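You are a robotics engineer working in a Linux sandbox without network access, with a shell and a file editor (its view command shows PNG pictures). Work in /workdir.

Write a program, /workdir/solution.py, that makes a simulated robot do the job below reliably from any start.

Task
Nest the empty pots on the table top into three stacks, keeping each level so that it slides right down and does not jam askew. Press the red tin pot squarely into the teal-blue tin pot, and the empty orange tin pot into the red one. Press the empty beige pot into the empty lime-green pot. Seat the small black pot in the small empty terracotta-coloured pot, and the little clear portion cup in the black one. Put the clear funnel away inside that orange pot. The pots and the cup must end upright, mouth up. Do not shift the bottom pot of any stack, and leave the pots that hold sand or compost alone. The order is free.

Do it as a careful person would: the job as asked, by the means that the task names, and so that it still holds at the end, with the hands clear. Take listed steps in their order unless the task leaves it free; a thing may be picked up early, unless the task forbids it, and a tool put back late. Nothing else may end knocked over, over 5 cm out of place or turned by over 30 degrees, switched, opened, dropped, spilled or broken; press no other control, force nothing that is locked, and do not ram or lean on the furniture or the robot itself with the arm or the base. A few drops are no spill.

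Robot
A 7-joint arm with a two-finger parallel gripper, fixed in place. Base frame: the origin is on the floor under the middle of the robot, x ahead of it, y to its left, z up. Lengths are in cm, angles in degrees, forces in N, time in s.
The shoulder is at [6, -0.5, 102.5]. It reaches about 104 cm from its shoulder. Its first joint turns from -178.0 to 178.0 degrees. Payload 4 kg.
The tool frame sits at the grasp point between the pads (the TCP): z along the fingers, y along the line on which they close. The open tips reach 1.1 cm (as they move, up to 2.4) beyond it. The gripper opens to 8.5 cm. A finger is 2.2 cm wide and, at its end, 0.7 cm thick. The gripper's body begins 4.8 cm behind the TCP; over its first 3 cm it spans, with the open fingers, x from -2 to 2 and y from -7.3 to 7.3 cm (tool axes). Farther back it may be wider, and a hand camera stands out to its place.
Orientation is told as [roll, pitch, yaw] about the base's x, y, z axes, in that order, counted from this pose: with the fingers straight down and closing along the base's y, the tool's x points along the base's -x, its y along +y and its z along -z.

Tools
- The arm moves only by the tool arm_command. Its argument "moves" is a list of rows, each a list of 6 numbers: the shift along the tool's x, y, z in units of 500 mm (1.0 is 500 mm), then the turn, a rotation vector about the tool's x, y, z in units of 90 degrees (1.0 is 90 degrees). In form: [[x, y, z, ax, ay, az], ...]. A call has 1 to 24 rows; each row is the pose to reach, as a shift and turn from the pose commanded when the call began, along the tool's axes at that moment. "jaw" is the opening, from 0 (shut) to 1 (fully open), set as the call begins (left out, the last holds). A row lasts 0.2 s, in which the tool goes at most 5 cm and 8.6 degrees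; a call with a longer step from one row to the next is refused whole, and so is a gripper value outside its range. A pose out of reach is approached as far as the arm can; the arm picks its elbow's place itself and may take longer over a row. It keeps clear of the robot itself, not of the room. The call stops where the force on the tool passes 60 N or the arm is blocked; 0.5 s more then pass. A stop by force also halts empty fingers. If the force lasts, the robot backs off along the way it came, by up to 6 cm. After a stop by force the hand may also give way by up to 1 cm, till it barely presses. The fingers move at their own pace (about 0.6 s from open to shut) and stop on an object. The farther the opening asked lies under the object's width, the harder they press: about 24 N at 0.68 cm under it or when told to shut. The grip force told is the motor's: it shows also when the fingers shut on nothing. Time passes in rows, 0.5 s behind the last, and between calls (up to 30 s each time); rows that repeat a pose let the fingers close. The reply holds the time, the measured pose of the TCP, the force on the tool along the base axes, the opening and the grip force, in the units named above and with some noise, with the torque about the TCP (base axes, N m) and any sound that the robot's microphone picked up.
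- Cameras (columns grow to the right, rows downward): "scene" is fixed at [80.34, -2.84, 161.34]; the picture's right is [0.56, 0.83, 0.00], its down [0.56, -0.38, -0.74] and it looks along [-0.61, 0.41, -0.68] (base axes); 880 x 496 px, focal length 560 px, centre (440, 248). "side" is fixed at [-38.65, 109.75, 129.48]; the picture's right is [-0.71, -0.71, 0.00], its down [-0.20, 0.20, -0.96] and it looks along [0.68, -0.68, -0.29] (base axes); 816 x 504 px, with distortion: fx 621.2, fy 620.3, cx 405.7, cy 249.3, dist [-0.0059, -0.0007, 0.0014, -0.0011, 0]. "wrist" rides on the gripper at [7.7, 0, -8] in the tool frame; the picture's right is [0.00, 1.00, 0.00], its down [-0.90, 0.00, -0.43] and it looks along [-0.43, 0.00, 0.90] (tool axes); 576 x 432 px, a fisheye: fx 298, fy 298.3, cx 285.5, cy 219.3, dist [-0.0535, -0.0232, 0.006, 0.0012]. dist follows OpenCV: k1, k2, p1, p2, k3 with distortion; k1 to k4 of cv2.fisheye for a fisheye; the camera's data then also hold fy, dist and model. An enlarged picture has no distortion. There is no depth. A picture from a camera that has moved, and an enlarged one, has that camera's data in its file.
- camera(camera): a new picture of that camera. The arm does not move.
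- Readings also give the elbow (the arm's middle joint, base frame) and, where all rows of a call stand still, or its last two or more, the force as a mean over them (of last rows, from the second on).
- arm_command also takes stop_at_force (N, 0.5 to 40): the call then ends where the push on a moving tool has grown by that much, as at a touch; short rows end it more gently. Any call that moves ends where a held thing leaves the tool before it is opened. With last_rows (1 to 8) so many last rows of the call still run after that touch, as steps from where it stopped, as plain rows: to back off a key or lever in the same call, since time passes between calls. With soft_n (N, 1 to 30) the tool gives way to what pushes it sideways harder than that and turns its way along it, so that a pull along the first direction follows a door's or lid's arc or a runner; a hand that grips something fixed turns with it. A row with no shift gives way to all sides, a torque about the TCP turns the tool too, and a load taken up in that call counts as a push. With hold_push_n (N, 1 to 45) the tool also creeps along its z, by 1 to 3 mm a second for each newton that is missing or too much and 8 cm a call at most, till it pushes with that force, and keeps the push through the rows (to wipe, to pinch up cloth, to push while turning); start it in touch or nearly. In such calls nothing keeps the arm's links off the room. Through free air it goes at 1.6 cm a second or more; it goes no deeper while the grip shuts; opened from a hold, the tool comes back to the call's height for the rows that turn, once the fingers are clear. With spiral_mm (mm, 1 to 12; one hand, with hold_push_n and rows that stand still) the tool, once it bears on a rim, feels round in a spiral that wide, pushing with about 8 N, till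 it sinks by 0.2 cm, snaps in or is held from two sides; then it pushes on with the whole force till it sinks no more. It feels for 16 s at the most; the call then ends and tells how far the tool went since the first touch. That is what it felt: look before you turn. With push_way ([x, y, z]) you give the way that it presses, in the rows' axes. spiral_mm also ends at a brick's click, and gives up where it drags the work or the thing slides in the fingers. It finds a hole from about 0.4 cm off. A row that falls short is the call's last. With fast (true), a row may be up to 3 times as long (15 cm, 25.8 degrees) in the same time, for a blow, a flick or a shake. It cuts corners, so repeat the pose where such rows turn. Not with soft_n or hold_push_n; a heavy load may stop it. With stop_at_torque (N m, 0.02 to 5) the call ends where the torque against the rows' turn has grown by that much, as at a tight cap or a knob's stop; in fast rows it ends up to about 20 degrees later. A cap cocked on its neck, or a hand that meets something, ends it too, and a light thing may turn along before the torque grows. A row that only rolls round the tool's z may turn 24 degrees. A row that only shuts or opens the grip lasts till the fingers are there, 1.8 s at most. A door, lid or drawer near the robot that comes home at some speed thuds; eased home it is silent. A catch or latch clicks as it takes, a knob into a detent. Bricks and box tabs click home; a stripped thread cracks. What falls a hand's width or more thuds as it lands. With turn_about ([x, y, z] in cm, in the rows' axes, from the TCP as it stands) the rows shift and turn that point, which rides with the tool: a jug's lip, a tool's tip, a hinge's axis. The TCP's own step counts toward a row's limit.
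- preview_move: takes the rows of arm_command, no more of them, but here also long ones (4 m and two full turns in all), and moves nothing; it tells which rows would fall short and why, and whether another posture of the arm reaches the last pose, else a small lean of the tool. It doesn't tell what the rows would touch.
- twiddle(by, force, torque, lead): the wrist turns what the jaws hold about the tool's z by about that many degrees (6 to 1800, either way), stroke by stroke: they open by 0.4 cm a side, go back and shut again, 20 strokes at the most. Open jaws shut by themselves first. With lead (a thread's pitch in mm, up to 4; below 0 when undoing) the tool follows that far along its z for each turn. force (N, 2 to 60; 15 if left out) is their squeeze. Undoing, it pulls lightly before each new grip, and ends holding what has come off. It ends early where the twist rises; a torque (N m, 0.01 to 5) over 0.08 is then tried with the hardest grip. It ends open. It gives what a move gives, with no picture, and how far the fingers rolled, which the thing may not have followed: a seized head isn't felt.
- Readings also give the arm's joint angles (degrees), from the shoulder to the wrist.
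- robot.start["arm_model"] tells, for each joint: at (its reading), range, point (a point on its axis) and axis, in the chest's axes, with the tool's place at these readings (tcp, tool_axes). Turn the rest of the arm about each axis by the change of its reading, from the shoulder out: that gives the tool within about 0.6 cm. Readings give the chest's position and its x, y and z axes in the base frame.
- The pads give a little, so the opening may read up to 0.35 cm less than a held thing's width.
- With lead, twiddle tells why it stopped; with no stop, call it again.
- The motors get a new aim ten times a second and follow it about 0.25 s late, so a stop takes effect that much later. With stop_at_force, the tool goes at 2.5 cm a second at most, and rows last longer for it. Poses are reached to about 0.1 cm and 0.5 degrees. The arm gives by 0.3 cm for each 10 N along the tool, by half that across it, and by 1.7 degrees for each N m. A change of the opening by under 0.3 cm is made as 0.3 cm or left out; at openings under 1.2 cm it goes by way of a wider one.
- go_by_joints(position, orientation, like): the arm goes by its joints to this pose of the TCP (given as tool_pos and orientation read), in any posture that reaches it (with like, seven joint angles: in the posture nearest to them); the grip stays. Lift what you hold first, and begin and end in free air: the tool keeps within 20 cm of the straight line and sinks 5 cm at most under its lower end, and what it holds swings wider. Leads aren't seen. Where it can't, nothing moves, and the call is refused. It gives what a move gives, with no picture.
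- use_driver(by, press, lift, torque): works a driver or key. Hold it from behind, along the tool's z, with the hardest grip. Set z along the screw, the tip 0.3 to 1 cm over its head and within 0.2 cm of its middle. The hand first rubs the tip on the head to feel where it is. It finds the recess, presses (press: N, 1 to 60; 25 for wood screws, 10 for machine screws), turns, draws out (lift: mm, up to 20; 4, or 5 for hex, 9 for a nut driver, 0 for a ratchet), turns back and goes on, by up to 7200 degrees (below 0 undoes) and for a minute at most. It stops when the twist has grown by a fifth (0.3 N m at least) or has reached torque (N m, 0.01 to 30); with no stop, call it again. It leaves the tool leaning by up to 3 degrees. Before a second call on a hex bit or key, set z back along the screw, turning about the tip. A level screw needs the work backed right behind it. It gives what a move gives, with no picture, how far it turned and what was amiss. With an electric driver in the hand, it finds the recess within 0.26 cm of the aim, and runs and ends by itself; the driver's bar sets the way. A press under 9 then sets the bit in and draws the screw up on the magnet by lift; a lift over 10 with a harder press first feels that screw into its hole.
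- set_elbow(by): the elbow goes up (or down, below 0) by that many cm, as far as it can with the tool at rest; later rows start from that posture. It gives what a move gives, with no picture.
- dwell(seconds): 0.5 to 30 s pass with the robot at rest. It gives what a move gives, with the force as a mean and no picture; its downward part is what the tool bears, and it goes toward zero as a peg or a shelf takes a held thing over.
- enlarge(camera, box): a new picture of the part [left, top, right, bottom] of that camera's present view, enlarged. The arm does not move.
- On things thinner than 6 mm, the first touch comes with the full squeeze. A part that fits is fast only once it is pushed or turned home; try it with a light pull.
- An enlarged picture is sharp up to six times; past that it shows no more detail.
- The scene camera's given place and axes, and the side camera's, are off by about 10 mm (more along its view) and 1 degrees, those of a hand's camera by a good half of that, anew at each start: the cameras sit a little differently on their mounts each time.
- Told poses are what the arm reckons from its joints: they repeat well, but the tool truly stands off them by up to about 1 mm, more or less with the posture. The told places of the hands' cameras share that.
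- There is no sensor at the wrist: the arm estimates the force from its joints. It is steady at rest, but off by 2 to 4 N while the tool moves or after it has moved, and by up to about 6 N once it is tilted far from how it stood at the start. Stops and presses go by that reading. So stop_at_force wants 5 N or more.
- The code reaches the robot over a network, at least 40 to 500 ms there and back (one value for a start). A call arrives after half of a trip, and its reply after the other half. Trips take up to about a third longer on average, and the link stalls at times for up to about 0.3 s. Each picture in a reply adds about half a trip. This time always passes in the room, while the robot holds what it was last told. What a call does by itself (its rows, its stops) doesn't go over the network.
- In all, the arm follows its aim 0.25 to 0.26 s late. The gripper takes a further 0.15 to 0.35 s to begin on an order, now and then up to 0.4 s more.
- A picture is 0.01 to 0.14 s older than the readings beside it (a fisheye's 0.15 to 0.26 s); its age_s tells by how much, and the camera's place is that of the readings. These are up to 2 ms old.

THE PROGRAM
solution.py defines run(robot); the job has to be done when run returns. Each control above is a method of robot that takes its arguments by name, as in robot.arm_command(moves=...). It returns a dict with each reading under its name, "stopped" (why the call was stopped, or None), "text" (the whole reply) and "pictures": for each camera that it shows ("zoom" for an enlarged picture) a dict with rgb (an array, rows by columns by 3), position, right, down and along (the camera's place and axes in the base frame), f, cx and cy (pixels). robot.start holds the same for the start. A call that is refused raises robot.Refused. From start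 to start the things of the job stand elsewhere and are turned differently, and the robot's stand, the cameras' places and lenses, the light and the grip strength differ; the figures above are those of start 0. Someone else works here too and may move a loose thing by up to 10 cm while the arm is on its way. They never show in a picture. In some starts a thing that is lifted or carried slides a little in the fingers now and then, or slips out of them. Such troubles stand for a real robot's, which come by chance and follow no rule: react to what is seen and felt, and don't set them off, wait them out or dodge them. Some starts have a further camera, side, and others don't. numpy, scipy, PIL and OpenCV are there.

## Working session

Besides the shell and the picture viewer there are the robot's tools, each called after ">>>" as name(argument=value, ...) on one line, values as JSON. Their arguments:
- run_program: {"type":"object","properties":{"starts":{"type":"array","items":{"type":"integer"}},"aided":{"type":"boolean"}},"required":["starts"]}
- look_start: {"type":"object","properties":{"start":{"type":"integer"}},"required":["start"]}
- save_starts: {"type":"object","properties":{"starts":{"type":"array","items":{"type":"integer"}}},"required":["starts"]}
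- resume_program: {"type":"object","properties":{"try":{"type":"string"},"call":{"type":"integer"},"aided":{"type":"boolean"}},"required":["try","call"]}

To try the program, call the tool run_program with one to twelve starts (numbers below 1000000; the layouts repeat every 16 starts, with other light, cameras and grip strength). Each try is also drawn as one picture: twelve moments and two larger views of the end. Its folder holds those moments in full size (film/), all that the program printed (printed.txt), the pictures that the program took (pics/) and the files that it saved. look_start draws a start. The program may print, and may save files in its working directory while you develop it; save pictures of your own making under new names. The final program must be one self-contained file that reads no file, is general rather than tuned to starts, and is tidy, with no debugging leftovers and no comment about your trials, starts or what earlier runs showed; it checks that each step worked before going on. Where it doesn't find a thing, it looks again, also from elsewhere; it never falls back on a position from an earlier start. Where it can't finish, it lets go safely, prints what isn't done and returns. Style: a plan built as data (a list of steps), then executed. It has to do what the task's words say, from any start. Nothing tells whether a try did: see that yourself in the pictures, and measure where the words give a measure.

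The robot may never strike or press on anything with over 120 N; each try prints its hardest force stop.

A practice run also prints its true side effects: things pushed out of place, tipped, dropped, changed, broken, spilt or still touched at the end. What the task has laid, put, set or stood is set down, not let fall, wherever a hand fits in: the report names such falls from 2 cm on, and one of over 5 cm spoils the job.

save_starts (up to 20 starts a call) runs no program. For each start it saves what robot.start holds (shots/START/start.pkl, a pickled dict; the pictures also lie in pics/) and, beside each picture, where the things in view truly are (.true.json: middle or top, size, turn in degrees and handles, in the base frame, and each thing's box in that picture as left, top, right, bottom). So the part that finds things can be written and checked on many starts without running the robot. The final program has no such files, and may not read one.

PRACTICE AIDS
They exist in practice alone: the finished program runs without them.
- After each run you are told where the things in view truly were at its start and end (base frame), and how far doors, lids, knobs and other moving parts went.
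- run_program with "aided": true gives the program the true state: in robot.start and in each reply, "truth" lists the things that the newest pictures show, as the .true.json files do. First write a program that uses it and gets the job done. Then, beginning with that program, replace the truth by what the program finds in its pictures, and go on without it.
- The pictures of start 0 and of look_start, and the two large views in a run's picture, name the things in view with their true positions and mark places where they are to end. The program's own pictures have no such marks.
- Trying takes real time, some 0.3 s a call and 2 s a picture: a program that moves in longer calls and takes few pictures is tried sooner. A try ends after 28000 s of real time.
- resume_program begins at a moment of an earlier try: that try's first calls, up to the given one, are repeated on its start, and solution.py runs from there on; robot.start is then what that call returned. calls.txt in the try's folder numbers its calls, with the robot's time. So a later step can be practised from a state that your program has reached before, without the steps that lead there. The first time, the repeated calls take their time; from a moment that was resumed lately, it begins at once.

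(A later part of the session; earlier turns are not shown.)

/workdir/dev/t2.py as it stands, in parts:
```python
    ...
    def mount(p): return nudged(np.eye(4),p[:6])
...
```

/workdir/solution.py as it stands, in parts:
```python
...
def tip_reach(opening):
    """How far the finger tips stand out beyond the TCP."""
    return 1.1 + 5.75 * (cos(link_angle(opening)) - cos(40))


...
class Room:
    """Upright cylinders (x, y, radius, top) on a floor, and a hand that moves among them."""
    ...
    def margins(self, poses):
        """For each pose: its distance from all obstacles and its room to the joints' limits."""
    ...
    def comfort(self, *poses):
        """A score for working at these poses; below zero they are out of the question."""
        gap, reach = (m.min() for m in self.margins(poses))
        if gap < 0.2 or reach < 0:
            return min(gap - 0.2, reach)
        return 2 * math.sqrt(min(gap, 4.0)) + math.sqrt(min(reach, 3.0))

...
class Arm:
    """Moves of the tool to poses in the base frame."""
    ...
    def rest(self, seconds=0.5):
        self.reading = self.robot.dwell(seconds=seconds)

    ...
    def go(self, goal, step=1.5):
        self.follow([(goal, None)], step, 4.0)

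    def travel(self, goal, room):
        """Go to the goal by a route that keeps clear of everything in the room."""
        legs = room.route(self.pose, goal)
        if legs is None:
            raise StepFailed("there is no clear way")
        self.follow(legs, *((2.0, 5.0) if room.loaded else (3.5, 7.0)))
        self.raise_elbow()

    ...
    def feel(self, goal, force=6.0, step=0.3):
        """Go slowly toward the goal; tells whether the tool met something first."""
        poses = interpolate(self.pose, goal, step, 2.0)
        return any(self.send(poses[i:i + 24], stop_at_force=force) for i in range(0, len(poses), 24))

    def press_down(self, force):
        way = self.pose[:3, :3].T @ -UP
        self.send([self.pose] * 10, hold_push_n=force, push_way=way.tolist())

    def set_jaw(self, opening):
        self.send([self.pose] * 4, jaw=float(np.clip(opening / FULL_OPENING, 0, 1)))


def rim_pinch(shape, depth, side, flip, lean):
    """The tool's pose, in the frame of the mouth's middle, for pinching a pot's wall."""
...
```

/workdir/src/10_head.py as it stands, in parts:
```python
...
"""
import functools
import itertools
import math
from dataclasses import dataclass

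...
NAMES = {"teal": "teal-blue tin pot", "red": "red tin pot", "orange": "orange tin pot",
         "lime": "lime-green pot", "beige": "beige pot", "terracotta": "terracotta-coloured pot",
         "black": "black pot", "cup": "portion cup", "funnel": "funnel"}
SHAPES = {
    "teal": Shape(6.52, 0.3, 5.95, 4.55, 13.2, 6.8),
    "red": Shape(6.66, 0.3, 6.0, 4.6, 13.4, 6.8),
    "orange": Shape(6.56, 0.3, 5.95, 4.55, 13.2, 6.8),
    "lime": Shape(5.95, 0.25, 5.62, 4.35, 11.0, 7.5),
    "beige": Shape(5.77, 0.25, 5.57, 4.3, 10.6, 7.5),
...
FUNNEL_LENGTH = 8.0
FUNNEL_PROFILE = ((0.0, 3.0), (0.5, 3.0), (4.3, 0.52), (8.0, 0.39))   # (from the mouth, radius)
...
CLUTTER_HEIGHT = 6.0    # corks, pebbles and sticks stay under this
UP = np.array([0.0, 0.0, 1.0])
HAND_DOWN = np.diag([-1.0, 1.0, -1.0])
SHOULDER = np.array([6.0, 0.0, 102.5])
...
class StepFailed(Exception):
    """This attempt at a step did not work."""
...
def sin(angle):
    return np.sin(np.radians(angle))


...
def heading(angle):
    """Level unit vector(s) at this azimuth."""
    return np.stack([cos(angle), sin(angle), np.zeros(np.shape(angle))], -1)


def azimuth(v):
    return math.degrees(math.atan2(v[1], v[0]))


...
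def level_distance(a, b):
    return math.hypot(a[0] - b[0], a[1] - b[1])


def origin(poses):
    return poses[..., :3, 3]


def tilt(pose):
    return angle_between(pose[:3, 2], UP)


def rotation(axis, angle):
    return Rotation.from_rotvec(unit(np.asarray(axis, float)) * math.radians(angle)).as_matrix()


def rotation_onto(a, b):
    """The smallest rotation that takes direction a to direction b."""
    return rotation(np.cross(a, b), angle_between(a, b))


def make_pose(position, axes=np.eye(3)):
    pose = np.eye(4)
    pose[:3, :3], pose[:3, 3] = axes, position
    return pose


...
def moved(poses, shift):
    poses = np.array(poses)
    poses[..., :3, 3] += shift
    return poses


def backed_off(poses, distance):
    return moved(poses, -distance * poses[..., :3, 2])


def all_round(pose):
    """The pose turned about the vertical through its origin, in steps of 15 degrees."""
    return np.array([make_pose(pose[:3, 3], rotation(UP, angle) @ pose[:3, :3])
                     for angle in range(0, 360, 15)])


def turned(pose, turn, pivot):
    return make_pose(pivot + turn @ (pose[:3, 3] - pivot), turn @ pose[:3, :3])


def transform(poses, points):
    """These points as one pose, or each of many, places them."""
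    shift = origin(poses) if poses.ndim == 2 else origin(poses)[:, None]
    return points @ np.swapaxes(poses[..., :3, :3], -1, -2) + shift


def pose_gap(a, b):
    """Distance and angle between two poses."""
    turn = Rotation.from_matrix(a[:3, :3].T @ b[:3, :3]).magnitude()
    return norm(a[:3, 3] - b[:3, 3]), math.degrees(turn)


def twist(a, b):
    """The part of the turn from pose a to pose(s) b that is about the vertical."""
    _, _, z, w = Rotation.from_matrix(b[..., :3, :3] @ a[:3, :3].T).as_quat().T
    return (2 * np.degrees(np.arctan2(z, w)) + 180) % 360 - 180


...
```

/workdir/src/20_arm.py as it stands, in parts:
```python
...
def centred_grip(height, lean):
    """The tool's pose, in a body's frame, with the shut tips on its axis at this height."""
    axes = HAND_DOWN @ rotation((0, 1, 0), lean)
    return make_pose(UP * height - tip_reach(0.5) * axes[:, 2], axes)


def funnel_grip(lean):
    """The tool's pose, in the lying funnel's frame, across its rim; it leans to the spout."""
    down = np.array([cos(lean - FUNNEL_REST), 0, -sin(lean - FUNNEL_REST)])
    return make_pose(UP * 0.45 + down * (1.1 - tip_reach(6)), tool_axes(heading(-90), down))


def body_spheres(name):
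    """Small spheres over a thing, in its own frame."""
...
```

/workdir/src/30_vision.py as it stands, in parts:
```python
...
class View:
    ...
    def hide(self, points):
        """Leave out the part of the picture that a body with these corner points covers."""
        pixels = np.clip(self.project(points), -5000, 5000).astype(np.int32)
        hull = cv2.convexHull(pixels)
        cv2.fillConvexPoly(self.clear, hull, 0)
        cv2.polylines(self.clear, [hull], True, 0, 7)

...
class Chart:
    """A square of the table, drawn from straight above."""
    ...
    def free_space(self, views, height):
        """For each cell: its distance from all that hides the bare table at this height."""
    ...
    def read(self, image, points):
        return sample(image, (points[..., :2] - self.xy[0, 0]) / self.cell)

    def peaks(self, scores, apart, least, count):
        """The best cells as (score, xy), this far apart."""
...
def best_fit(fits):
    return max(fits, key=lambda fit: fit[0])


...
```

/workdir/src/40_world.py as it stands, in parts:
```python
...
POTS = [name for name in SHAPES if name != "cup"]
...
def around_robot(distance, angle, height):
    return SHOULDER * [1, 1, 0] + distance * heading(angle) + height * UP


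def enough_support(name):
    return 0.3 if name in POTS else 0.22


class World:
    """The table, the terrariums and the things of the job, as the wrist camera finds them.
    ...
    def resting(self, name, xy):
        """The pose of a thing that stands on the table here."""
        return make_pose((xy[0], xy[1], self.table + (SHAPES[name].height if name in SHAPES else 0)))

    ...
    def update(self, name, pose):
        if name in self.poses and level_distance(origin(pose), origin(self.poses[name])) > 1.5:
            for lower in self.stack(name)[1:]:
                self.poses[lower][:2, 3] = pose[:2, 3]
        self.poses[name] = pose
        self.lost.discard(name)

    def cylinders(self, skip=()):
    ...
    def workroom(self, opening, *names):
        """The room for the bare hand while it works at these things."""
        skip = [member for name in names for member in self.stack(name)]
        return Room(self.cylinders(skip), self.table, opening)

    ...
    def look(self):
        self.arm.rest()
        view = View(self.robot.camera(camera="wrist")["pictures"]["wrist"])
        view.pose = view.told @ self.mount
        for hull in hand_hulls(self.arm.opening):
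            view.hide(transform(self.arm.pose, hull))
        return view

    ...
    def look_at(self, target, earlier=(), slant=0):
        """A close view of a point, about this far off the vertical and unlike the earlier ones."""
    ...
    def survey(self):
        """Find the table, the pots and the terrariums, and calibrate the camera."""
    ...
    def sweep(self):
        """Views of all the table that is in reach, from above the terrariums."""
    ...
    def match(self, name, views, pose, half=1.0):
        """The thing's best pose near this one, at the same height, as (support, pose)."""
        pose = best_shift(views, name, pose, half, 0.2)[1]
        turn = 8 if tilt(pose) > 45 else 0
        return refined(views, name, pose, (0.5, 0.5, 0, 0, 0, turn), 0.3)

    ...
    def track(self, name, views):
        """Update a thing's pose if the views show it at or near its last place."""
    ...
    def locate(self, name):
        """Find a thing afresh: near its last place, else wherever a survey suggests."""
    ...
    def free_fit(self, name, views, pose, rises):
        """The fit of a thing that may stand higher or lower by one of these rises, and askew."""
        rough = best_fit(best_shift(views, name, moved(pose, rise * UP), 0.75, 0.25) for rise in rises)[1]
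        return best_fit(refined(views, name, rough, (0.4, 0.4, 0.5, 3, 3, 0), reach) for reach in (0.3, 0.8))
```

```bash
cd /workdir && python3 - <<'E'
p='src/10_head.py'; s=open(p).read()
a=s.index('def all_round(pose):'); b=s.index('def turned(')
s=s[:a]+'''def all_round(pose):
    """The pose turned about its own z, in steps of 15 degrees."""
    return pose @ np.array([make_pose(0, rotation(UP, angle)) for angle in range(0, 360, 15)])


def leaning(angle):
    """A turn about y, as a pose."""
    return make_pose(0, rotation((0, 1, 0), angle))


'''+s[b:]
open(p,'w').write(s)
E
cat > src/50_job.py <<'E'


# -------------------------------------------------------------------- the job

# How far each thing's mouth stands over that of the pot it belongs in, when it is right down.
RISE = {"red": 3.95, "orange": 2.3, "beige": 2.15, "black": 2.35, "cup": -1.7, "funnel": -13.0}
LIFT = 7.0
STANDING_LEAN = 33.0    # let go at this lean, the funnel settles on its mouth
ATTEMPTS = 5


@dataclass(frozen=True)
class Handling:
    """A way to hold a thing."""
    grips: list             # (tool pose in the thing's frame, cost)
    free: float             # the opening on the way in and out
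    holding: float          # the opening that is asked for to hold it
    hover: float            # from how far back the fingers go straight in
    leans: tuple = (0,)     # at which the thing may be put down


def pinching(name, depth):
    grips = [(rim_pinch(SHAPES[name], depth, flip, lean), (lean / 15) ** 2)
             for flip in (1, -1) for lean in (0, -12, 12, -22, 22)]
    return Handling(grips, 2.4 if SHAPES[name].radius > 5 else 2.0, 0.0, depth + 3)


# The fingers are too thick for the gap between the cup and its pot, so they spread inside it.
IN_THE_CUP = Handling([(centred_grip(-1.7, lean), abs(lean) / 20) for lean in range(-24, 25, 4)],
                      0.0, 2.5, 6.5, (0, -5, 5, -10, 10))
ACROSS_THE_FUNNEL = Handling([(funnel_grip(lean), abs(lean - 24) / 15) for lean in (12, 18, 24, 30, 36)],
                             7.6, 5.0, 7.0)
BY_THE_SPOUT = Handling([(centred_grip(FUNNEL_LENGTH - 1.8, 0), 0)], 3.0, 0.0, 5.0)


@dataclass(frozen=True)
class Step:
    text: str
    action: Callable
    check: Callable
    thing: str
    target: str
    force: float = 0.0


class Job:
    """The actions and checks that the plan is made of."""

    def __init__(self, robot):
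        self.arm = Arm(robot)
        self.world = World(robot, self.arm)
        self.handling = None
        self.taken_at = None

    # ---- choosing poses

    def best_pose(self, poses, scores, purpose):
        scores = scores - abs(twist(self.arm.pose, poses)) / 250
        if scores.max() == -math.inf:
            raise StepFailed("the hand has no room " + purpose)
        return poses[scores.argmax()]

    def seat(self, step):
        return make_pose(origin(self.world.poses[step.target]) + RISE[step.thing] * UP)

    def drop(self, step):
        """The way down from over the target's rim to the seat."""
        return (SHAPES[step.thing].height if step.thing in SHAPES else 0) + 1.5 - RISE[step.thing]

    def put_poses(self, step, handling, hold):
        """The tool's poses that seat the thing when it is held like this, with their scores."""
        seats = all_round(self.seat(step))
        poses = np.concatenate([seats @ leaning(lean) @ inv(hold) for lean in handling.leans])
        room = self.world.workroom(min(handling.free, 2.0) + handling.holding, step.thing, step.target)
        costs = np.repeat(np.abs(handling.leans) / 6, len(seats))
        return poses, room.comfort(poses, moved(poses, self.drop(step) * UP)) - costs

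    def pick_pose(self, step, handling):
        """The tool's pose for taking the thing such that it can be seated too."""
        room = self.world.workroom(max(handling.free, handling.holding), step.thing)
        places = all_round(self.world.poses[step.thing])
        poses, scores = [], []
        for grip, cost in handling.grips:
            picks = places @ grip
            poses.append(picks)
            scores.append(room.comfort(picks, backed_off(picks, handling.hover), moved(picks, LIFT * UP))
                          + self.put_poses(step, handling, inv(grip))[1].max() - cost)
        return self.best_pose(np.concatenate(poses), np.concatenate(scores), "to take it")

    def press_pose(self, step, handling):
        """The tool's pose for pressing on the rim, on its high side if it stands askew."""
        place = self.world.poses[step.thing]
        poses = np.concatenate([all_round(make_pose(origin(place))) @ grip for grip, _ in handling.grips])
        costs = np.repeat([cost for _, cost in handling.grips], len(poses) // len(handling.grips))
        higher = -(origin(poses) - origin(place))[:, :2] @ place[:2, 2]
        poses = moved(poses, higher[:, None] * UP)
        room = self.world.workroom(handling.free, step.thing)
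        scores = room.comfort(poses, backed_off(poses, handling.hover)) - costs + 5 * higher
        return self.best_pose(poses, scores, "to press it")

    def standing_poses(self, bare, hold):
        """The tool's poses that stand the funnel on bare table, with their scores."""
        world, (chart, space) = self.world, bare
        height = world.table + FUNNEL_PROFILE[0][1] * sin(STANDING_LEAN)
        room = Room(world.cylinders(skip=["funnel"]), -math.inf, ACROSS_THE_FUNNEL.free)
        all_poses, scores = [np.eye(4)[None]], [[-math.inf]]
        for _, xy in chart.peaks(space, 4, 4.5, 16):
            poses = all_round(make_pose((*xy, height))) @ leaning(STANDING_LEAN) @ inv(hold)
            centres = transform(poses, room.spheres[:, :3])
            clear = (np.maximum(centres[..., 2] - world.table - CLUTTER_HEIGHT, chart.read(space, centres))
                     - room.spheres[:, 3]).min(1)
            spout = all_round(world.resting("funnel", xy)) @ BY_THE_SPOUT.grips[0][0]
            all_poses.append(poses)
            scores.append(room.comfort(poses, backed_off(poses, LIFT), moved(poses, LIFT * UP))
                          + room.comfort(spout, moved(spout, LIFT * UP)).max()
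                          + np.minimum(clear, 2.0) + min(chart.read(space, xy), 8) / 2)
        return np.concatenate(all_poses), np.concatenate(scores)

    # ---- handling

    def hover_over(self, name, handling, choose):
        """Go to just short of the grip that choose() gives; gives that grip in the thing's frame."""
        arm, world = self.arm, self.world
        for again in (False, True, True, True):
            expected = world.place(name)
            grip = inv(expected) @ choose()
            arm.travel(backed_off(expected @ grip, handling.hover), world.room())
            seen = world.track(name, [world.look()])
            if not seen and not again:
                world.lost.add(name)
            elif np.less(pose_gap(expected, world.poses[name]), (1.5, 15)).all():
                return grip
        raise StepFailed("it does not stay in its place")

    def grasp(self, name, handling, choose):
        arm, world = self.arm, self.world
        self.handling = handling
        arm.set_jaw(handling.free)
        grip = self.hover_over(name, handling, choose)
        expected = world.poses[name]
        arm.go(backed_off(expected @ grip, handling.hover - 1))
        if arm.feel(expected @ grip):
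            raise StepFailed("the fingers met something on the way in")
        if name in POTS:
            seen = world.track(name, [world.look()])
            if not seen or pose_gap(expected, world.poses[name])[0] > 0.8:
                raise StepFailed("it is not between the fingers")
        arm.set_jaw(handling.holding)
        self.check_grip()

    def check_grip(self):
        """A grip from outside shows in the opening; one from inside does not."""
        squeezes = self.handling.holding < self.handling.free
        if squeezes and self.arm.opening < self.handling.holding + 0.12:
            raise StepFailed("the fingers are empty")

    def take(self, name, handling, choose):
        arm, world = self.arm, self.world
        self.grasp(name, handling, choose)
        world.held, world.hold = name, inv(arm.pose) @ world.poses[name]
        self.taken_at = arm.pose
        arm.go(moved(arm.pose, LIFT * UP), 1.0)
        self.check_grip()
        if name in POTS:
            world.measure_held(world.look())

    def sees_target(self, step):
        """Find the target's rim from over it, or else from a little aside."""
        arm, world = self.arm, self.world
        over, room = arm.pose, world.room()
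        asides = np.array([moved(over, 7 * heading(side) + 2 * UP) for side in range(0, 360, 72)])
        for pose in [over] + list(asides[room.comfort(asides) > 0]):
            if pose is not over:
                arm.travel(pose, room)
            view = world.look()
            if step.thing in POTS:
                world.measure_held(view)
            view.hide(transform(arm.pose @ world.hold, body_spheres(step.thing)[:, :3]))
            if world.track(step.target, [view]):
                return True
        world.lost.add(step.target)
        return False

    def carry_to(self, step):
        """Bring the thing over its target, level; gives the tool's pose that seats it."""
        arm, world = self.arm, self.world
        for _ in range(3):
            expected = origin(self.seat(step))
            goal = self.best_pose(*self.put_poses(step, self.handling, world.hold), "to put it in")
            arm.travel(moved(goal, self.drop(step) * UP), world.room())
            self.check_grip()
            if not self.sees_target(step):
                raise StepFailed(f"the {NAMES[step.target]} is not where it was")
            if level_distance(expected, origin(self.seat(step))) < 1.5:
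                axes = (goal @ world.hold)[:3, :3]
                if step.thing in POTS:
                    axes = rotation_onto(axes[:, 2], UP) @ axes
                goal = make_pose(origin(self.seat(step)), axes) @ inv(world.hold)
                arm.travel(moved(goal, self.drop(step) * UP), world.room())
                return goal
        raise StepFailed(f"the {NAMES[step.target]} does not stay in its place")

    def lower(self, goal, leeway):
        """Feel the way down to the goal, which must be reached within the leeway."""
        self.arm.feel(goal)
        self.check_grip()
        if self.arm.pose[2, 3] > goal[2, 3] + leeway:
            raise StepFailed("it does not slide down")

    def let_go(self, opening, retreat):
        self.arm.set_jaw(opening)
        self.world.held = None
        self.arm.go(backed_off(self.arm.pose, retreat), 1.0)

    def leave_in(self, step, opening, retreat):
        self.world.poses[step.thing] = self.seat(step)
        self.world.within[step.thing] = step.target
        self.let_go(opening, retreat)

    # ---- actions

    def nest(self, step):
        self.world.place(step.target)
        handling = pinching(step.thing, min(RISE[step.thing] - 0.3, 3.0))
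        self.take(step.thing, handling, lambda: self.pick_pose(step, handling))
        goal = self.carry_to(step)
        tips = transform(goal, np.array([[x, 0, tip_reach(0.5)] for x in (-1.1, 1.1)]))[:, 2].min()
        over_rim = tips - self.world.poses[step.target][2, 3]
        self.lower(moved(goal, max(-0.3, 0.25 - over_rim) * UP), 1.5)
        self.leave_in(step, 1.8, handling.hover)

    def press(self, step):
        handling = pinching(step.thing, 1.4)
        self.grasp(step.thing, handling, lambda: self.press_pose(step, handling))
        self.arm.press_down(step.force)
        self.let_go(1.8, handling.hover)

    def seat_cup(self, step):
        self.world.place(step.target)
        self.take("cup", IN_THE_CUP, lambda: self.pick_pose(step, IN_THE_CUP))
        self.lower(moved(self.carry_to(step), -0.3 * UP), 1.2)
        self.leave_in(step, IN_THE_CUP.free, LIFT)

    def stand_funnel(self):
        arm, world, handling = self.arm, self.world, ACROSS_THE_FUNNEL

        def choose():
            poses = np.array([world.poses["funnel"] @ grip for grip, _ in handling.grips])
            room = Room(world.cylinders(skip=["funnel"]), -math.inf, handling.free)
            scores = room.comfort(poses, backed_off(poses, handling.hover), moved(poses, LIFT * UP))
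            return self.best_pose(poses, scores - [cost for _, cost in handling.grips], "to take it")

        bare = world.bare_table()
        self.take("funnel", handling, choose)
        goal = self.best_pose(*self.standing_poses(bare, world.hold), "to stand it up")
        arm.travel(moved(goal, LIFT * UP), world.room())
        self.lower(goal, 1.5)
        world.poses["funnel"] = world.resting("funnel", origin(arm.pose @ world.hold))
        self.let_go(handling.free, LIFT)
        world.locate("funnel")

    def put_funnel_away(self, step):
        world = self.world
        world.place(step.target)
        if "funnel" not in world.poses:
            world.overview = world.sweep()
        if tilt(world.place("funnel")) > 45:
            self.stand_funnel()
        if tilt(world.place("funnel")) > 45:
            raise StepFailed("it does not stand")
        self.take("funnel", BY_THE_SPOUT, lambda: self.pick_pose(step, BY_THE_SPOUT))
        self.lower(moved(self.carry_to(step), -0.2 * UP), 1.5)
        self.leave_in(step, 1.6, self.drop(step) - 2)

    # ---- checks

    def is_in(self, step):
        return self.world.find_within(step.thing, step.target, self.seat(step))

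    def is_right_down(self, step):
        if not self.is_in(step):
            return False
        pose = self.world.poses[step.thing]
        return pose[2, 3] < self.seat(step)[2, 3] + 0.6 and tilt(pose) < 3

    # ---- running the plan

    def put_back(self):
        """Set the thing down where it was taken, or else straight below."""
        arm, world = self.arm, self.world
        try:
            seat = max((pose[2, 3] for name, pose in world.poses.items() if name != world.held
                        and level_distance(origin(pose), origin(arm.pose @ world.hold)) < 8), default=0)
            foot = transform(arm.pose @ world.hold, body_spheres(world.held)[:, :3])[:, 2].min()
            arm.go(moved(arm.pose, max(seat + 1.5 - foot, 0) * UP), 1.0)
            arm.travel(moved(self.taken_at, LIFT * UP), world.room())
            arm.feel(self.taken_at)
        except StepFailed:
            foot = transform(arm.pose @ world.hold, body_spheres(world.held)[:, :3])[:, 2].min()
            arm.feel(moved(arm.pose, (world.table + 0.3 - foot) * UP))

    def recover(self, step):
        """After a failed attempt: set down what is held and draw the hand back."""
        arm, world = self.arm, self.world
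        arm.rest(1.0)
        if world.held:
            with contextlib.suppress(StepFailed):
                self.check_grip()
                self.put_back()
            world.poses[world.held] = world.resting(world.held, origin(arm.pose @ world.hold))
            world.held = None
        if self.handling:
            world.lost.add(step.thing)
            arm.set_jaw(min(self.handling.free, arm.opening + 1.5))
            with contextlib.suppress(StepFailed):
                others = Room(world.cylinders(skip=world.lost), world.table + CLUTTER_HEIGHT, arm.opening)
                for _ in range(4):
                    if world.room().margins(arm.pose)[0] > 1 or others.margins(backed_off(arm.pose, 4))[1] < 0:
                        break
                    arm.go(backed_off(arm.pose, 4), 1.0)

    def carry_out(self, step):
        """Do a step and check it, as often as need be; tells whether it is done."""
        for _ in range(ATTEMPTS):
            self.handling = None
            try:
                slipped = step.thing in self.world.lost and step.target in self.world.poses
                if not (slipped and step.check(self, step) and step.action is not Job.press):
                    step.action(self, step)
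                    if not step.check(self, step):
                        raise StepFailed("it is not seen to be done")
                return True
            except StepFailed as failure:
                print(f"{step.text}: {failure}")
                self.recover(step)
        return False

    def withdraw(self):
        """Take the hand up and away from everything."""
        arm, world = self.arm, self.world
        out = azimuth(origin(arm.pose) - SHOULDER)
        poses = all_round(make_pose(around_robot(36, out, world.table + 36), HAND_DOWN))
        with contextlib.suppress(StepFailed):
            arm.travel(self.best_pose(poses, world.room().comfort(poses), "to withdraw"), world.room())


PLAN = [
    Step("nest the red pot in the teal-blue one", Job.nest, Job.is_in, "red", "teal"),
    Step("press the red pot home", Job.press, Job.is_right_down, "red", "teal", 18),
    Step("nest the orange pot in the red one", Job.nest, Job.is_in, "orange", "red"),
    Step("press the orange pot home", Job.press, Job.is_right_down, "orange", "red", 18),
    Step("nest the beige pot in the lime-green one", Job.nest, Job.is_in, "beige", "lime"),
    Step("press the beige pot home", Job.press, Job.is_right_down, "beige", "lime", 18),
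    Step("nest the black pot in the terracotta-coloured one", Job.nest, Job.is_in, "black", "terracotta"),
    Step("seat the black pot", Job.press, Job.is_right_down, "black", "terracotta", 8),
    Step("seat the cup in the black pot", Job.seat_cup, Job.is_in, "cup", "black"),
    Step("put the funnel away in the orange pot", Job.put_funnel_away, Job.is_in, "funnel", "orange"),
]


def run(robot):
    job = Job(robot)
    try:
        job.world.survey()
    except StepFailed as failure:
        print(f"Nothing is done: {failure}")
        return
    undone, unplaced = [], set()
    for step in PLAN:
        if unplaced & {step.thing, step.target} or not job.carry_out(step):
            undone.append(step.text)
            if step.thing not in job.world.within:
                unplaced.add(step.thing)
    job.withdraw()
    print("Not done: " + "; ".join(undone) if undone else "All steps are done.")
E
cat >> src/40_world.py <<'E'

    def measure_held(self, view):
        """Update how the pot lies in the hand; it may have slid or swung."""
        score, pose = self.free_fit(self.held, [view], self.arm.pose @ self.hold, np.arange(-1.5, 0.4, 0.3))
        if score >= enough_support(self.held):
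            self.hold = inv(self.arm.pose) @ pose

    def find_within(self, name, target, seat):
        """Look into the target; tells whether the thing is there, near its seat, and notes its pose."""
        mouth = make_pose(origin(seat) if name in POTS else origin(self.poses[target]))
        views = [self.look_at(origin(mouth), slant=14 * (name in POTS))]
        before = self.poses.get(name)
        self.poses[name], self.within[name] = seat, target
        if name in POTS:
            views.append(self.look_at(origin(mouth), views, slant=14))
            self.track(name, views)
            score, pose = self.free_fit(name, views, self.poses[name], np.arange(-0.6, 3, 0.3))
        else:
            score, pose = best_fit(self.match(name, views, moved(seat, rise * UP), 1.6) for rise in (0, 0.6))
        if score >= enough_support(name):
            self.update(name, pose)
            return True
        del self.within[name]
        self.poses[name] = self.resting(name, origin(seat if before is None else before))
        self.lost.add(name)
        return False

    def bare_table(self):
        """A chart, and for each of its cells how much bare table there is around it."""
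        chart = Chart(self.middle, 45, 0.3)
        return chart, chart.free_space(self.overview, self.table)
E
sed -i 's/^import functools$/import contextlib\nimport functools/; s/^from dataclasses import dataclass$/from dataclasses import dataclass\nfrom typing import Callable/' src/10_head.py
cat > dev/wrap.py <<'E'


# ---- dev wrapper
import pickle,time,traceback
_L=open('log.txt','w')
def log(*a): print(*[np.round(x,2).tolist() if isinstance(x,(np.ndarray,float,np.floating)) else x for x in a],file=_L,flush=True)
KIND={'teal':('tin',13.2),'red':('tin',13.4),'orange':('tin',13.2),'lime':('fibre',11.0),'beige':('fibre',10.6),'terracotta':('spare',6.2),'black':('spare',6.2),'cup':('portion',4.2),'funnel':('funnel',None)}
SHOTS=[]; TAG=['start']; ST={}
def true_of(name,pose,truth=None):
    truth=truth or ST['truth']
    if truth is None: return ''
    c=transform(pose,UP*(-SHAPES[name].height/2 if name in SHAPES else 4.0))
    T=[t for t in truth if t['name'].startswith(KIND[name][0]) and KIND[name][1] in (None,t['size'][2])]
    if not T: return '(no truth)'
    t=min(T,key=lambda t:norm(t['centre']-c))
    return f"err {np.round(c-t['centre'],2).tolist()} tilt {tilt(pose):.1f}/{t['tilt']}"
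def wrapm(cls,meth,after=None,before=None):
    f=getattr(cls,meth)
    def g(self,*a,**k):
        TAG.append(meth+':'+','.join(x if isinstance(x,str) else x.thing for x in a if isinstance(x,(str,Step))))
        if before: before(self,*a,**k)
        try: r=f(self,*a,**k)
        finally: TAG.pop()
        if after: after(self,r,*a,**k)
        return r
    setattr(cls,meth,g); return g
def ind(): return f"{ST['time']:6.1f} #{len(SHOTS)-1:<3d}"+' '*len(TAG)
class Spy:
    def __init__(s,robot): s.r=robot; s.start=robot.start; s.Refused=robot.Refused; ST.update(truth=robot.start.get('truth'),time=0)
    def __getattr__(s,k):
        f=getattr(s.r,k)
        def g(**kw):
            r=f(**kw); ST['truth']=r.get('truth'); ST['time']=r.get('time',ST['time'])
            if k=='camera':
                w=ST['world']; p=r['pictures']['wrist']
                SHOTS.append(dict(tag='/'.join(TAG[1:]),cam='wrist',pose=w.arm.pose,opening=w.arm.opening,truth=r.get('truth'),mount=w.mount,table=w.table,poses=dict(w.poses),held=(w.held,w.hold),jars=list(w.jars),pic={k:(cv2.imencode('.png',v)[1] if k=='rgb' else v) for k,v in p.items()}))
            elif 'time:' in r['text']:
                pre=r['text'][:r['text'].index('time:')].strip(); post=[r[k] for k in r if 'sound' in k or 'heard' in k]
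                if post or r['stopped'] or (pre and 'changed by as much' not in pre): log(ind(),'!!',k,pre[:130],post or '',r['contact_force'])
            return r
        return g
def _fitlog(self,r,name,*a,**k): ST['fit']=r
wrapm(World,'match',lambda s,r,*a,**k: ST.setdefault('m',[]).append(r[0]))
wrapm(World,'track',lambda s,r,n,v: log(ind(),'track',n,len(v),r,np.array(ST['m'][:1]+sorted(ST['m'][1:])[::-1][:3]),origin(s.poses[n]),true_of(n,s.poses[n])),lambda *a: ST.update(m=[]))
wrapm(World,'free_fit',lambda s,r,n,v,p,_: log(ind(),'free',n,len(v),r[0],'shift',origin(r[1])-origin(p),true_of(n,r[1])))
wrapm(World,'find_within',lambda s,r,n,t,seat: log(ind(),'within',n,r,np.array(ST['m'][-2:]),'rise',s.poses[n][2,3]-s.poses[t][2,3],'off',level_distance(origin(s.poses[n]),origin(s.poses[t])),true_of(n,s.poses[n])))
wrapm(World,'level',lambda s,r,*a: log(ind(),'level',*r))
wrapm(World,'calibrate',lambda s,r,v: log(ind(),'calibrate',len(v),'table',s.table,'mount',origin(s.mount),Rotation.from_matrix(s.mount[:3,:3]).as_rotvec(degrees=True),*[f"\n           {n} {np.round(origin(p),2).tolist()} {true_of(n,p)}" for n,p in s.poses.items() if len(v)>9]))
wrapm(World,'find_jars',lambda s,r: log(ind(),'jars',np.array(s.jars)))
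wrapm(World,'spots',lambda s,r,n,v,m,h: h>20 and n not in POTS and log(ind(),'spots',n,np.array(r)))
for m in ('locate','inspect','sweep','find_table','look_at','measure_held'): wrapm(World,m,None,(lambda m:lambda s,*a,**k: m in('locate','sweep') and log(ind(),m,*a))(m))
def _pose(s,r,poses,scores,why):
    i=np.argmax((poses==r).all((1,2))); log(ind(),'pose',why,'score',scores[i],'of',int(np.isfinite(scores).sum()),'at',origin(r),'tilt',180-tilt(r))
wrapm(Job,'best_pose',_pose)
def _state(tag):
    def f(s,*a,**k):
        arm=getattr(s,'arm',s); w=ST['world']; l=arm.reading
        log(ind(),tag,'z',l['tool_pos'][2],'F',l['contact_force'],'w',l['gripper_width'],l['finger_force'],true_of(w.held,arm.pose@w.hold) if w.held else '')
    return f
for m in ('grasp','take','carry_to','lower'): wrapm(Job,m,_state(m))
wrapm(Arm,'press_down',_state('pressed'),_state('to press'))
for m in ('hover_over','sees_target','stand_funnel','put_back'): wrapm(Job,m)
wrapm(Job,'recover',None,lambda s,st: log(ind(),'RECOVER',traceback.format_exc().strip().splitlines()[-1]))
wrapm(Job,'carry_out',lambda s,r,st: log(ind(),'==>',r,'cpu',round(time.process_time())),lambda s,st: log(ind(),'== STEP',st.text))
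_init=World.__init__
def _i(s,*a): _init(s,*a); ST['world']=s
World.__init__=_i
_run=run
def run(robot):
    try: _run(Spy(robot))
    except Exception: log(traceback.format_exc()); print(traceback.format_exc())
    pickle.dump(SHOTS,open('shots.pkl','wb'))
E
cat > build.sh <<'E'
#!/bin/bash
cd /workdir
if [ "$1" = dev ]; then cat src/*.py dev/wrap.py > solution.py; else cat src/*.py > solution.py; fi
python3 -c "import ast;ast.parse(open('solution.py').read())" && wc -l solution.py
E
chmod +x build.sh; ./build.sh dev; python3 -m pyflakes solution.py 2>&1 | head
```

```text
1541 solution.py
python3.13: No module named pyflakes
```

>>> run_program(starts=[0], aided=true)

```text
start 0: the program ran to its end; ended at 1275 s after 674 calls; force stops 0; side effects: none; picture: runs/010_start0/film.png
truly, at the start (base frame, cm): tin plant pot middle [47.5, 45.4, 91.7], turned -25.0 degrees; tin plant pot middle [26.2, 40.3, 91.6], turned 135.0 degrees; tin plant pot middle [37.5, 22.7, 91.6], turned 44.0 degrees; fibre plant pot middle [46.4, 61.7, 90.3], turned 135.0 degrees; fibre plant pot middle [31.8, 55.9, 90.5], turned 135.0 degrees; spare nursery pot middle [61.5, 43.1, 88.1], turned 135.0 degrees; spare nursery pot middle [11.6, 76.2, 88.1], turned -43.0 degrees; portion cup middle [7.8, 68.6, 87.1], turned 135.0 degrees; funnel middle [20.9, 61.8, 86.6], turned 100.0 degrees; planting stick middle [25.3, 26.2, 85.2], turned 99.0 degrees; cork stopper middle [17.8, 26.2, 87.2], turned -175.0 degrees
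truly, at the end (base frame, cm): tin plant pot middle [27.0, 41.5, 95.4], turned -21.0 degrees; tin plant pot middle [27.0, 41.5, 91.6], turned 135.0 degrees; tin plant pot middle [26.9, 41.5, 97.7], turned 27.0 degrees; fibre plant pot middle [31.8, 55.7, 93.3], turned 91.0 degrees; fibre plant pot middle [31.8, 55.7, 90.5], turned 133.0 degrees; spare nursery pot middle [11.7, 76.2, 90.4], turned 170.0 degrees; spare nursery pot middle [11.7, 76.2, 88.1], turned -43.0 degrees; portion cup middle [7.8, 68.6, 87.1], turned 135.0 degrees; funnel middle [49.3, 43.9, 89.0], turned -23.0 degrees; cork stopper middle [7.3, 35.0, 87.2], turned 135.0 degrees; pebble middle [12.5, 52.3, 90.9], turned -57.0 degrees; cork stopper middle [17.8, 26.2, 87.2], turned -175.0 degrees; terrarium middle [4.3, 52.5, 98.5], turned 135.0 degrees; pebble middle [3.3, 55.1, 91.0], turned -176.0 degrees; planting stick middle [25.3, 26.2, 85.2], turned 99.0 degrees; pebble middle [17.7, 60.7, 85.9], turned 173.0 degrees
press the orange pot home: the fingers met something on the way in
press the orange pot home: it is not seen to be done
press the orange pot home: it is not seen to be done
nest the black pot in the terracotta-coloured one: there is no clear way
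nest the black pot in the terracotta-coloured one: there is no clear way
nest the black pot in the terracotta-coloured one: there is no clear way
nest the black pot in the terracotta-coloured one: there is no clear way
seat the cup in the black pot: the hand has no room to take it
seat the cup in the black pot: the hand has no room to take it
seat the cup in the black pot: the hand has no room to take it
seat the cup in the black pot: the hand has no room to take it
seat the cup in the black pot: the hand has no room to take it
put the funnel away in the orange pot: the hand has no room to take it
put the funnel away in the orange pot: the hand has no room to take it
put the funnel away in the orange pot: the hand has no room to take it
put the funnel away in the orange pot: the hand has no room to take it
put the funnel away in the orange pot: the hand has no room to take it
Not done: seat the cup in the black pot; put the funnel away in the orange pot
```

```bash
cd /workdir && cut -c1-190 runs/010_start0/log.txt | head -150
```

```text
  13.4 #1     level 0.699999988079071 85.88 [36.23, 47.44]
  13.4 #1     sweep
  61.6 #9    level 0.7200000286102295 85.88 [36.62, 47.48]
  61.6 #9    calibrate 8 table 85.11 mount [-0.17, 0.45, 1.68] [0.31, 0.37, -0.06]
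  61.6 #9    jars [[4.63, 52.64], [30.23, 84.64], [71.83, 59.84], [65.03, 82.24], [54.23, -14.96]]
  99.9 #15   calibrate 14 table 85.16 mount [-0.19, 0.26, 1.64] [0.06, 0.42, -0.05] 
           teal [26.28, 40.37, 98.36] err [0.08, 0.07, 0.16] tilt 0.0/0 
           red [47.49, 45.43, 98.56] err [-0.01, 0.03, 0.16] tilt 0.0/0 
           orange [37.59, 22.75, 98.36] err [0.09, 0.05, 0.16] tilt 0.0/0 
           lime [31.88, 55.88, 96.16] err [0.08, -0.02, 0.16] tilt 0.0/0 
           beige [46.35, 61.67, 95.76] err [-0.05, -0.03, 0.16] tilt 0.0/0 
           terracotta [11.71, 76.28, 91.36] err [0.11, 0.08, 0.16] tilt 0.0/0 
           black [61.51, 43.12, 91.36] err [0.01, 0.02, 0.16] tilt 0.0/0
  99.9 #15   jars [[4.63, 52.64], [30.23, 84.64], [71.83, 59.84], [65.03, 82.24], [54.63, -14.96]]
  99.9 #15    == STEP nest the red pot in the teal-blue one
 105.1 #15       pose to take it score 11.46 of 125 at [41.56, 45.43, 98.0] tilt 6.8
 108.5 #16       track red 1 True [0.68] [47.43, 45.46, 98.56] err [-0.07, 0.06, 0.16] tilt 0.0/0
 115.5 #17      track red 1 True [0.64] [47.38, 45.45, 98.56] err [-0.12, 0.05, 0.16] tilt 0.0/0
 118.2 #17     grasp z 98.05 F [1.5, 0.8, -0.3] w 0.57 22.3 
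 122.0 #18      free red 1 0.65 shift [0.34, -0.09, -0.11] err [0.09, -0.04, 0.04] tilt 0.2/1
 122.0 #18    take z 105.03 F [2.4, -2.1, -2.7] w 0.57 22.4 err [0.09, -0.04, 0.04] tilt 0.2/1
 122.0 #18     pose to put it in score 5.73 of 22 at [20.07, 40.44, 101.9] tilt 7.02
 128.6 #19       free red 1 0.65 shift [0.17, 0.1, -0.26] err [0.24, -0.08, 0.01] tilt 0.9/1
 128.6 #19      track teal 1 True [0.47] [26.07, 40.41, 98.36] err [-0.13, 0.11, 0.16] tilt 0.0/0
 130.5 #19    carry_to z 113.18 F [2.3, -1.2, -2.4] w 0.53 22.7 err [0.3, -0.03, 0.01] tilt 0.4/1
 139.6 #19    lower z 102.07 F [0.0, -1.3, 2.6] w 0.53 22.7 err [0.28, -0.05, -0.02] tilt 0.1/1
 151.1 #21     track red 2 True [0.72] [25.89, 40.57, 102.31] err [0.09, 0.07, 0.11] tilt 0.0/1
 151.1 #21     free red 2 0.73 shift [0.03, -0.04, 0.12] err [0.06, 0.03, 0.23] tilt 0.5/1
 151.1 #21    within red True [0.72] rise 4.07 off 0.19 err [0.06, 0.03, 0.23] tilt 0.5/1
 151.1 #21   ==> True cpu 18
 151.1 #21    == STEP press the red pot home
 153.9 #21      pose to press it score 6.0 of 205 at [19.8, 40.53, 103.51] tilt 6.8
 157.6 #22      track red 1 True [0.69] [25.8, 40.53, 102.43] err [-0.06, 0.03, 0.23] tilt 0.5/1
 163.7 #23     track red 1 True [0.61] [25.79, 40.49, 102.43] err [-0.06, -0.0, 0.23] tilt 0.5/1
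 166.3 #23    grasp z 103.49 F [0.4, 0.0, -0.2] w 0.53 22.6 
 166.3 #23     to press z 103.49 F [0.4, 0.0, -0.2] w 0.53 22.6 
 169.1 #23    pressed z 103.07 F [-0.8, -2.6, 18.4] w 0.53 22.4 
 183.1 #25     track red 2 True [0.69] [25.88, 40.78, 102.31] err [-0.02, 0.08, 0.21] tilt 0.0/1
 183.1 #25     free red 2 0.7 shift [-0.0, 0.02, -0.04] err [-0.03, 0.04, 0.17] tilt 0.5/1
 183.1 #25    within red True [0.69] rise 3.91 off 0.43 err [-0.03, 0.04, 0.17] tilt 0.5/1
 183.1 #25   ==> True cpu 19
 183.1 #25    == STEP nest the orange pot in the red one
 186.0 #25       pose to take it score 11.46 of 219 at [43.59, 22.75, 98.79] tilt 6.8
 191.2 #26       track orange 1 True [0.55] [37.64, 22.73, 98.36] err [0.14, 0.03, 0.16] tilt 0.0/0
 197.8 #27      track orange 1 True [0.61] [37.65, 22.69, 98.36] err [0.15, -0.01, 0.16] tilt 0.0/0
 200.8 #27     grasp z 98.78 F [1.8, 0.2, 0.9] w 0.36 20.6 
 204.4 #28      free orange 1 0.58 shift [-0.23, 0.39, -0.14] err [0.02, -0.04, 0.08] tilt 1.3/1
 204.4 #28    take z 105.78 F [1.9, -1.5, -2.7] w 0.36 20.0 err [0.02, -0.04, 0.08] tilt 1.3/1
 204.4 #28     pose to put it in score 5.73 of 15 at [31.79, 38.92, 105.04] tilt 7.87
 211.7 #29       free orange 1 0.41 shift [0.07, -0.07, 0.1] err [0.11, -0.03, 0.11] tilt 0.8/0
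 211.7 #29      track red 1 True [0.54] [25.93, 40.75, 102.27] err [0.03, -0.01, 0.17] tilt 0.5/1
 213.5 #29    carry_to z 117.33 F [0.2, -1.1, -1.9] w 0.36 20.7 err [0.09, 0.0, 0.14] tilt 0.1/1
 223.7 #29    lower z 105.02 F [1.1, 0.0, 1.5] w 0.36 20.5 err [0.1, -0.08, 0.14] tilt 0.1/0
 235.2 #31     track orange 2 True [0.53] [25.93, 40.88, 104.57] err [0.03, 0.08, 0.07] tilt 0.0/0
 235.2 #31     free orange 2 0.55 shift [0.16, 0.14, -0.39] err [0.11, -0.17, -0.31] tilt 3.3/0
 235.2 #31    within orange True [0.53] rise 1.91 off 0.3 err [0.11, -0.17, -0.31] tilt 3.3/0
 235.2 #31   ==> True cpu 21
 235.2 #31    == STEP press the orange pot home
 237.9 #31      pose to press it score 7.5 of 201 at [24.52, 35.15, 105.56] tilt 6.8
 242.9 #32      track orange 1 True [0.46] [26.3, 41.61, 104.18] err [0.33, 0.43, -0.31] tilt 3.3/0
 247.3 #32     !! arm_command   [0.3, -1.1, -0.1]
 247.3 #32     RECOVER <run_path>.StepFailed: the fingers met something on the way in
 261.8 #34     track orange 2 True [0.42] [25.96, 40.85, 104.57] err [0.06, 0.05, 0.07] tilt 0.0/0
 261.8 #34     free orange 2 0.43 shift [0.1, 0.01, -0.03] err [-0.18, -0.2, 0.05] tilt 3.7/0
 261.8 #34    within orange True [0.42] rise 2.27 off 0.17 err [-0.18, -0.2, 0.05] tilt 3.7/0
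 264.1 #34      pose to press it score 7.7 of 199 at [20.8, 37.82, 105.96] tilt 6.8
 267.2 #35      track orange 1 True [0.47] [25.88, 40.77, 104.54] err [-0.36, -0.29, 0.05] tilt 3.7/0
 273.6 #36     track orange 1 True [0.42] [25.88, 40.79, 104.54] err [-0.36, -0.27, 0.05] tilt 3.7/0
 276.0 #36    grasp z 106.0 F [2.1, -0.3, 0.0] w 0.53 22.4 
 276.0 #36     to press z 106.0 F [2.1, -0.3, 0.0] w 0.53 22.4 
 278.8 #36    pressed z 105.7 F [-3.5, -3.8, 16.6] w 0.53 21.8 
 292.9 #38     track orange 2 True [0.37, 0.37] [26.03, 40.92, 104.57] err [0.03, 0.02, 0.17] tilt 0.0/1
 292.9 #38     free orange 2 0.38 shift [0.05, 0.09, -0.28] err [0.41, -0.16, -0.1] tilt 3.7/1
 292.9 #38    within orange True [0.37, 0.37] rise 2.02 off 0.3 err [0.41, -0.16, -0.1] tilt 3.7/1
 292.9 #38     RECOVER <run_path>.StepFailed: it is not seen to be done
 303.7 #40     track orange 2 True [0.37, 0.37, 0.15] [25.97, 40.93, 104.57] err [-0.03, 0.03, 0.17] tilt 0.0/1
 303.7 #40     free orange 2 0.4 shift [0.02, 0.04, -0.36] err [-0.1, -0.11, -0.19] tilt 1.8/1
 303.7 #40    within orange True [0.37, 0.15] rise 1.94 off 0.22 err [-0.1, -0.11, -0.19] tilt 1.8/1
 306.1 #40      pose to press it score 6.64 of 199 at [21.7, 36.67, 105.41] tilt 6.8
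 309.6 #41      track orange 1 True [0.52] [26.24, 41.21, 104.2] err [0.14, 0.13, -0.19] tilt 1.8/1
 315.9 #42     track orange 1 True [0.41, 0.48, 0.18, 0.12] [26.1, 41.0, 104.2] err [0.1, 0.1, -0.2] tilt 0.0/1
 318.8 #42    grasp z 105.46 F [2.3, -3.8, -0.4] w 0.44 21.7 
 318.8 #42     to press z 105.46 F [2.3, -3.8, -0.4] w 0.44 21.7 
 321.6 #42    pressed z 105.17 F [1.9, -6.6, 18.4] w 0.44 21.0 
 337.1 #44     track orange 2 True [0.42, 0.41, 0.15, 0.09] [26.34, 41.55, 104.57] err [0.04, 0.05, 0.27] tilt 0.0/1
 337.1 #44     free orange 2 0.47 shift [0.39, -0.11, -0.43] err [-0.4, 0.32, -0.1] tilt 7.9/1
 337.1 #44    within orange True [0.15, 0.09] rise 1.87 off 1.06 err [-0.4, 0.32, -0.1] tilt 7.9/1
 337.1 #44     RECOVER <run_path>.StepFailed: it is not seen to be done
 347.9 #46     track orange 2 True [0.41, 0.42, 0.15, 0.1] [26.31, 41.54, 104.57] err [0.01, 0.04, 0.27] tilt 0.0/1
 347.9 #46     free orange 2 0.47 shift [0.33, 0.01, -0.5] err [-0.11, 0.08, -0.22] tilt 4.0/1
 347.9 #46    within orange True [0.15, 0.1] rise 1.8 off 1.07 err [-0.11, 0.08, -0.22] tilt 4.0/1
 350.2 #46      pose to press it score 7.85 of 199 at [20.57, 41.55, 105.52] tilt 6.8
 354.6 #47      track orange 1 True [0.39, 0.48, 0.09] [26.42, 41.53, 104.07] err [0.12, 0.03, -0.23] tilt 0.0/1
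 360.8 #48     track orange 1 True [0.48] [26.61, 41.51, 104.07] err [0.31, 0.01, -0.23] tilt 0.0/1
 363.4 #48    grasp z 104.99 F [2.9, -0.2, -1.5] w 0.57 22.3 
 363.4 #48     to press z 104.99 F [2.9, -0.2, -1.5] w 0.57 22.3 
 366.1 #48    pressed z 104.86 F [1.5, -1.4, 17.2] w 0.57 22.4 
 380.2 #50     track orange 2 True [0.52] [26.9, 41.54, 104.57] err [0.0, 0.04, 0.27] tilt 0.0/1
 380.2 #50     free orange 2 0.54 shift [0.03, 0.03, 0.01] err [-0.11, -0.03, 0.28] tilt 1.4/1
 380.2 #50    within orange True [0.52] rise 2.31 off 1.29 err [-0.11, -0.03, 0.28] tilt 1.4/1
 380.2 #50   ==> True cpu 28
 380.2 #50    == STEP nest the beige pot in the lime-green one
 382.8 #50       pose to take it score 10.64 of 60 at [44.4, 56.33, 96.45] tilt 14.12
 393.5 #51       track beige 1 True [0.47] [46.38, 61.77, 95.76] err [-0.02, 0.07, 0.16] tilt 0.0/0
 399.9 #52      track beige 1 True [0.38, 0.38, 0.1] [46.39, 61.68, 95.76] err [-0.01, -0.02, 0.16] tilt 0.0/0
 402.7 #52     grasp z 96.48 F [2.0, -2.6, -0.5] w 0.36 20.2 
 407.5 #53      free beige 1 0.38 shift [-0.08, 0.37, -0.28] err [0.2, 0.21, 0.02] tilt 0.7/2
 407.5 #53    take z 103.51 F [1.5, -1.3, -0.9] w 0.36 19.8 err [0.2, 0.21, 0.02] tilt 0.7/2
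 407.5 #53     pose to put it in score 5.26 of 6 at [26.58, 53.27, 99.25] tilt 14.14
 414.0 #54       free beige 1 0.53 shift [-0.22, 0.02, 0.09] err [-0.03, 0.03, 0.09] tilt 1.2/2
 414.0 #54      track lime 1 True [0.53] [31.9, 55.79, 96.16] err [0.1, -0.11, 0.16] tilt 0.0/0
 415.7 #54    carry_to z 109.01 F [1.0, -0.4, -0.4] w 0.36 20.0 err [0.03, 0.01, 0.07] tilt 0.1/0
 424.2 #54    lower z 99.42 F [1.1, -0.4, 4.3] w 0.36 20.2 err [-0.07, 0.01, 0.11] tilt 0.6/0
 437.4 #56     track beige 2 True [0.35, 0.35] [31.85, 55.87, 98.31] err [-0.05, -0.03, -0.29] tilt 0.0/0
 437.4 #56     free beige 2 0.37 shift [0.01, -0.12, 0.55] err [-0.08, 0.28, 0.27] tilt 4.6/0
 437.4 #56    within beige True [0.35, 0.35] rise 2.7 off 0.05 err [-0.08, 0.28, 0.27] tilt 4.6/0
 437.4 #56   ==> True cpu 32
 437.4 #56    == STEP press the beige pot home
 440.3 #56      pose to press it score 7.09 of 79 at [28.56, 60.45, 100.4] tilt 14.12
 448.9 #57      track beige 1 True [0.37, 0.47, 0.14, 0.09] [31.81, 56.04, 98.85] err [-0.09, 0.14, 0.25] tilt 0.0/0
 455.5 #58     track beige 1 True [0.38, 0.38, 0.1] [31.77, 56.09, 98.85] err [-0.13, 0.19, 0.25] tilt 0.0/0
 458.1 #58    grasp z 99.95 F [1.5, 0.0, 0.3] w 0.57 22.5 
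 458.1 #58     to press z 99.95 F [1.5, 0.0, 0.3] w 0.57 22.5 
 460.8 #58    pressed z 99.76 F [0.8, 0.7, 17.3] w 0.57 22.3 
 482.3 #60     track beige 2 True [0.31, 0.31, 0.16, 0.06] [31.77, 55.75, 98.31] err [-0.03, 0.05, -0.29] tilt 0.0/1
 482.3 #60     free beige 2 0.34 shift [-0.01, -0.07, 0.57] err [-0.02, 0.02, 0.27] tilt 0.4/1
 482.3 #60    within beige True [0.06, 0.16] rise 2.72 off 0.18 err [-0.02, 0.02, 0.27] tilt 0.4/1
 482.3 #60   ==> True cpu 36
 482.3 #60    == STEP nest the black pot in the terracotta-coloured one
 484.6 #60       pose to take it score 10.21 of 75 at [57.89, 42.62, 91.85] tilt 14.39
 489.9 #61       track black 1 True [0.62] [61.5, 43.12, 91.36] err [-0.0, 0.02, 0.16] tilt 0.0/0
 496.5 #62      track black 1 True [0.59] [61.44, 43.12, 91.36] err [-0.06, 0.02, 0.16] tilt 0.0/0
 499.1 #62     grasp z 91.86 F [1.1, -1.9, 1.1] w 0.53 21.6 
 502.8 #63      free black 1 0.6 shift [-0.11, -0.16, 0.05] err [-0.09, 0.01, 0.11] tilt 1.3/1
 502.8 #63    take z 98.86 F [1.3, -0.9, -1.4] w 0.53 21.1 err [-0.09, 0.01, 0.11] tilt 1.3/1
 502.8 #63     pose to put it in score 4.84 of 3 at [9.49, 73.6, 94.21] tilt 13.03
 514.1 #64       free black 1 0.48 shift [0.07, 0.02, -0.01] err [-0.02, 0.05, 0.15] tilt 1.5/1
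 514.1 #64      track terracotta 1 True [0.64] [11.61, 76.22, 91.36] err [0.01, 0.02, 0.16] tilt 0.0/0
 514.1 #64     RECOVER <run_path>.StepFailed: there is no clear way
 549.1 #66     track black 2 False [0.1] [11.61, 76.22, 93.71] err [0.01, 0.02, 2.51] tilt 0.0/0
 549.1 #66     free black 2 0.22 shift [-0.01, 0.04, -2.26] err [0.03, 0.03, 0.25] tilt 0.8/0
 549.1 #66    within black False [0.1] rise 0.0 off 59.92 err [-0.07, -0.07, 0.16] tilt 0.0/0
 551.4 #66        locate black
 558.8 #67         track black 1 True [0.65] [61.51, 43.09, 91.36] err [0.01, 0.09, 0.16] tilt 0.0/0
 558.8 #67       pose to take it score 10.24 of 75 at [57.89, 42.58, 91.85] tilt 14.39
 562.2 #68       track black 1 True [0.64] [61.45, 43.02, 91.36] err [-0.05, 0.02, 0.16] tilt 0.0/0
 568.8 #69      track black 1 True [0.6] [61.42, 42.99, 91.36] err [-0.08, -0.01, 0.16] tilt 0.0/0
 571.6 #69     grasp z 91.83 F [1.0, 0.3, 1.1] w 0.53 21.5 
 575.2 #70      free black 1 0.59 shift [-0.02, -0.18, 0.07] err [-0.11, 0.03, 0.13] tilt 2.0/1
 575.2 #70    take z 98.83 F [1.8, -1.0, -1.4] w 0.53 21.3 err [-0.11, 0.03, 0.13] tilt 2.0/1
```

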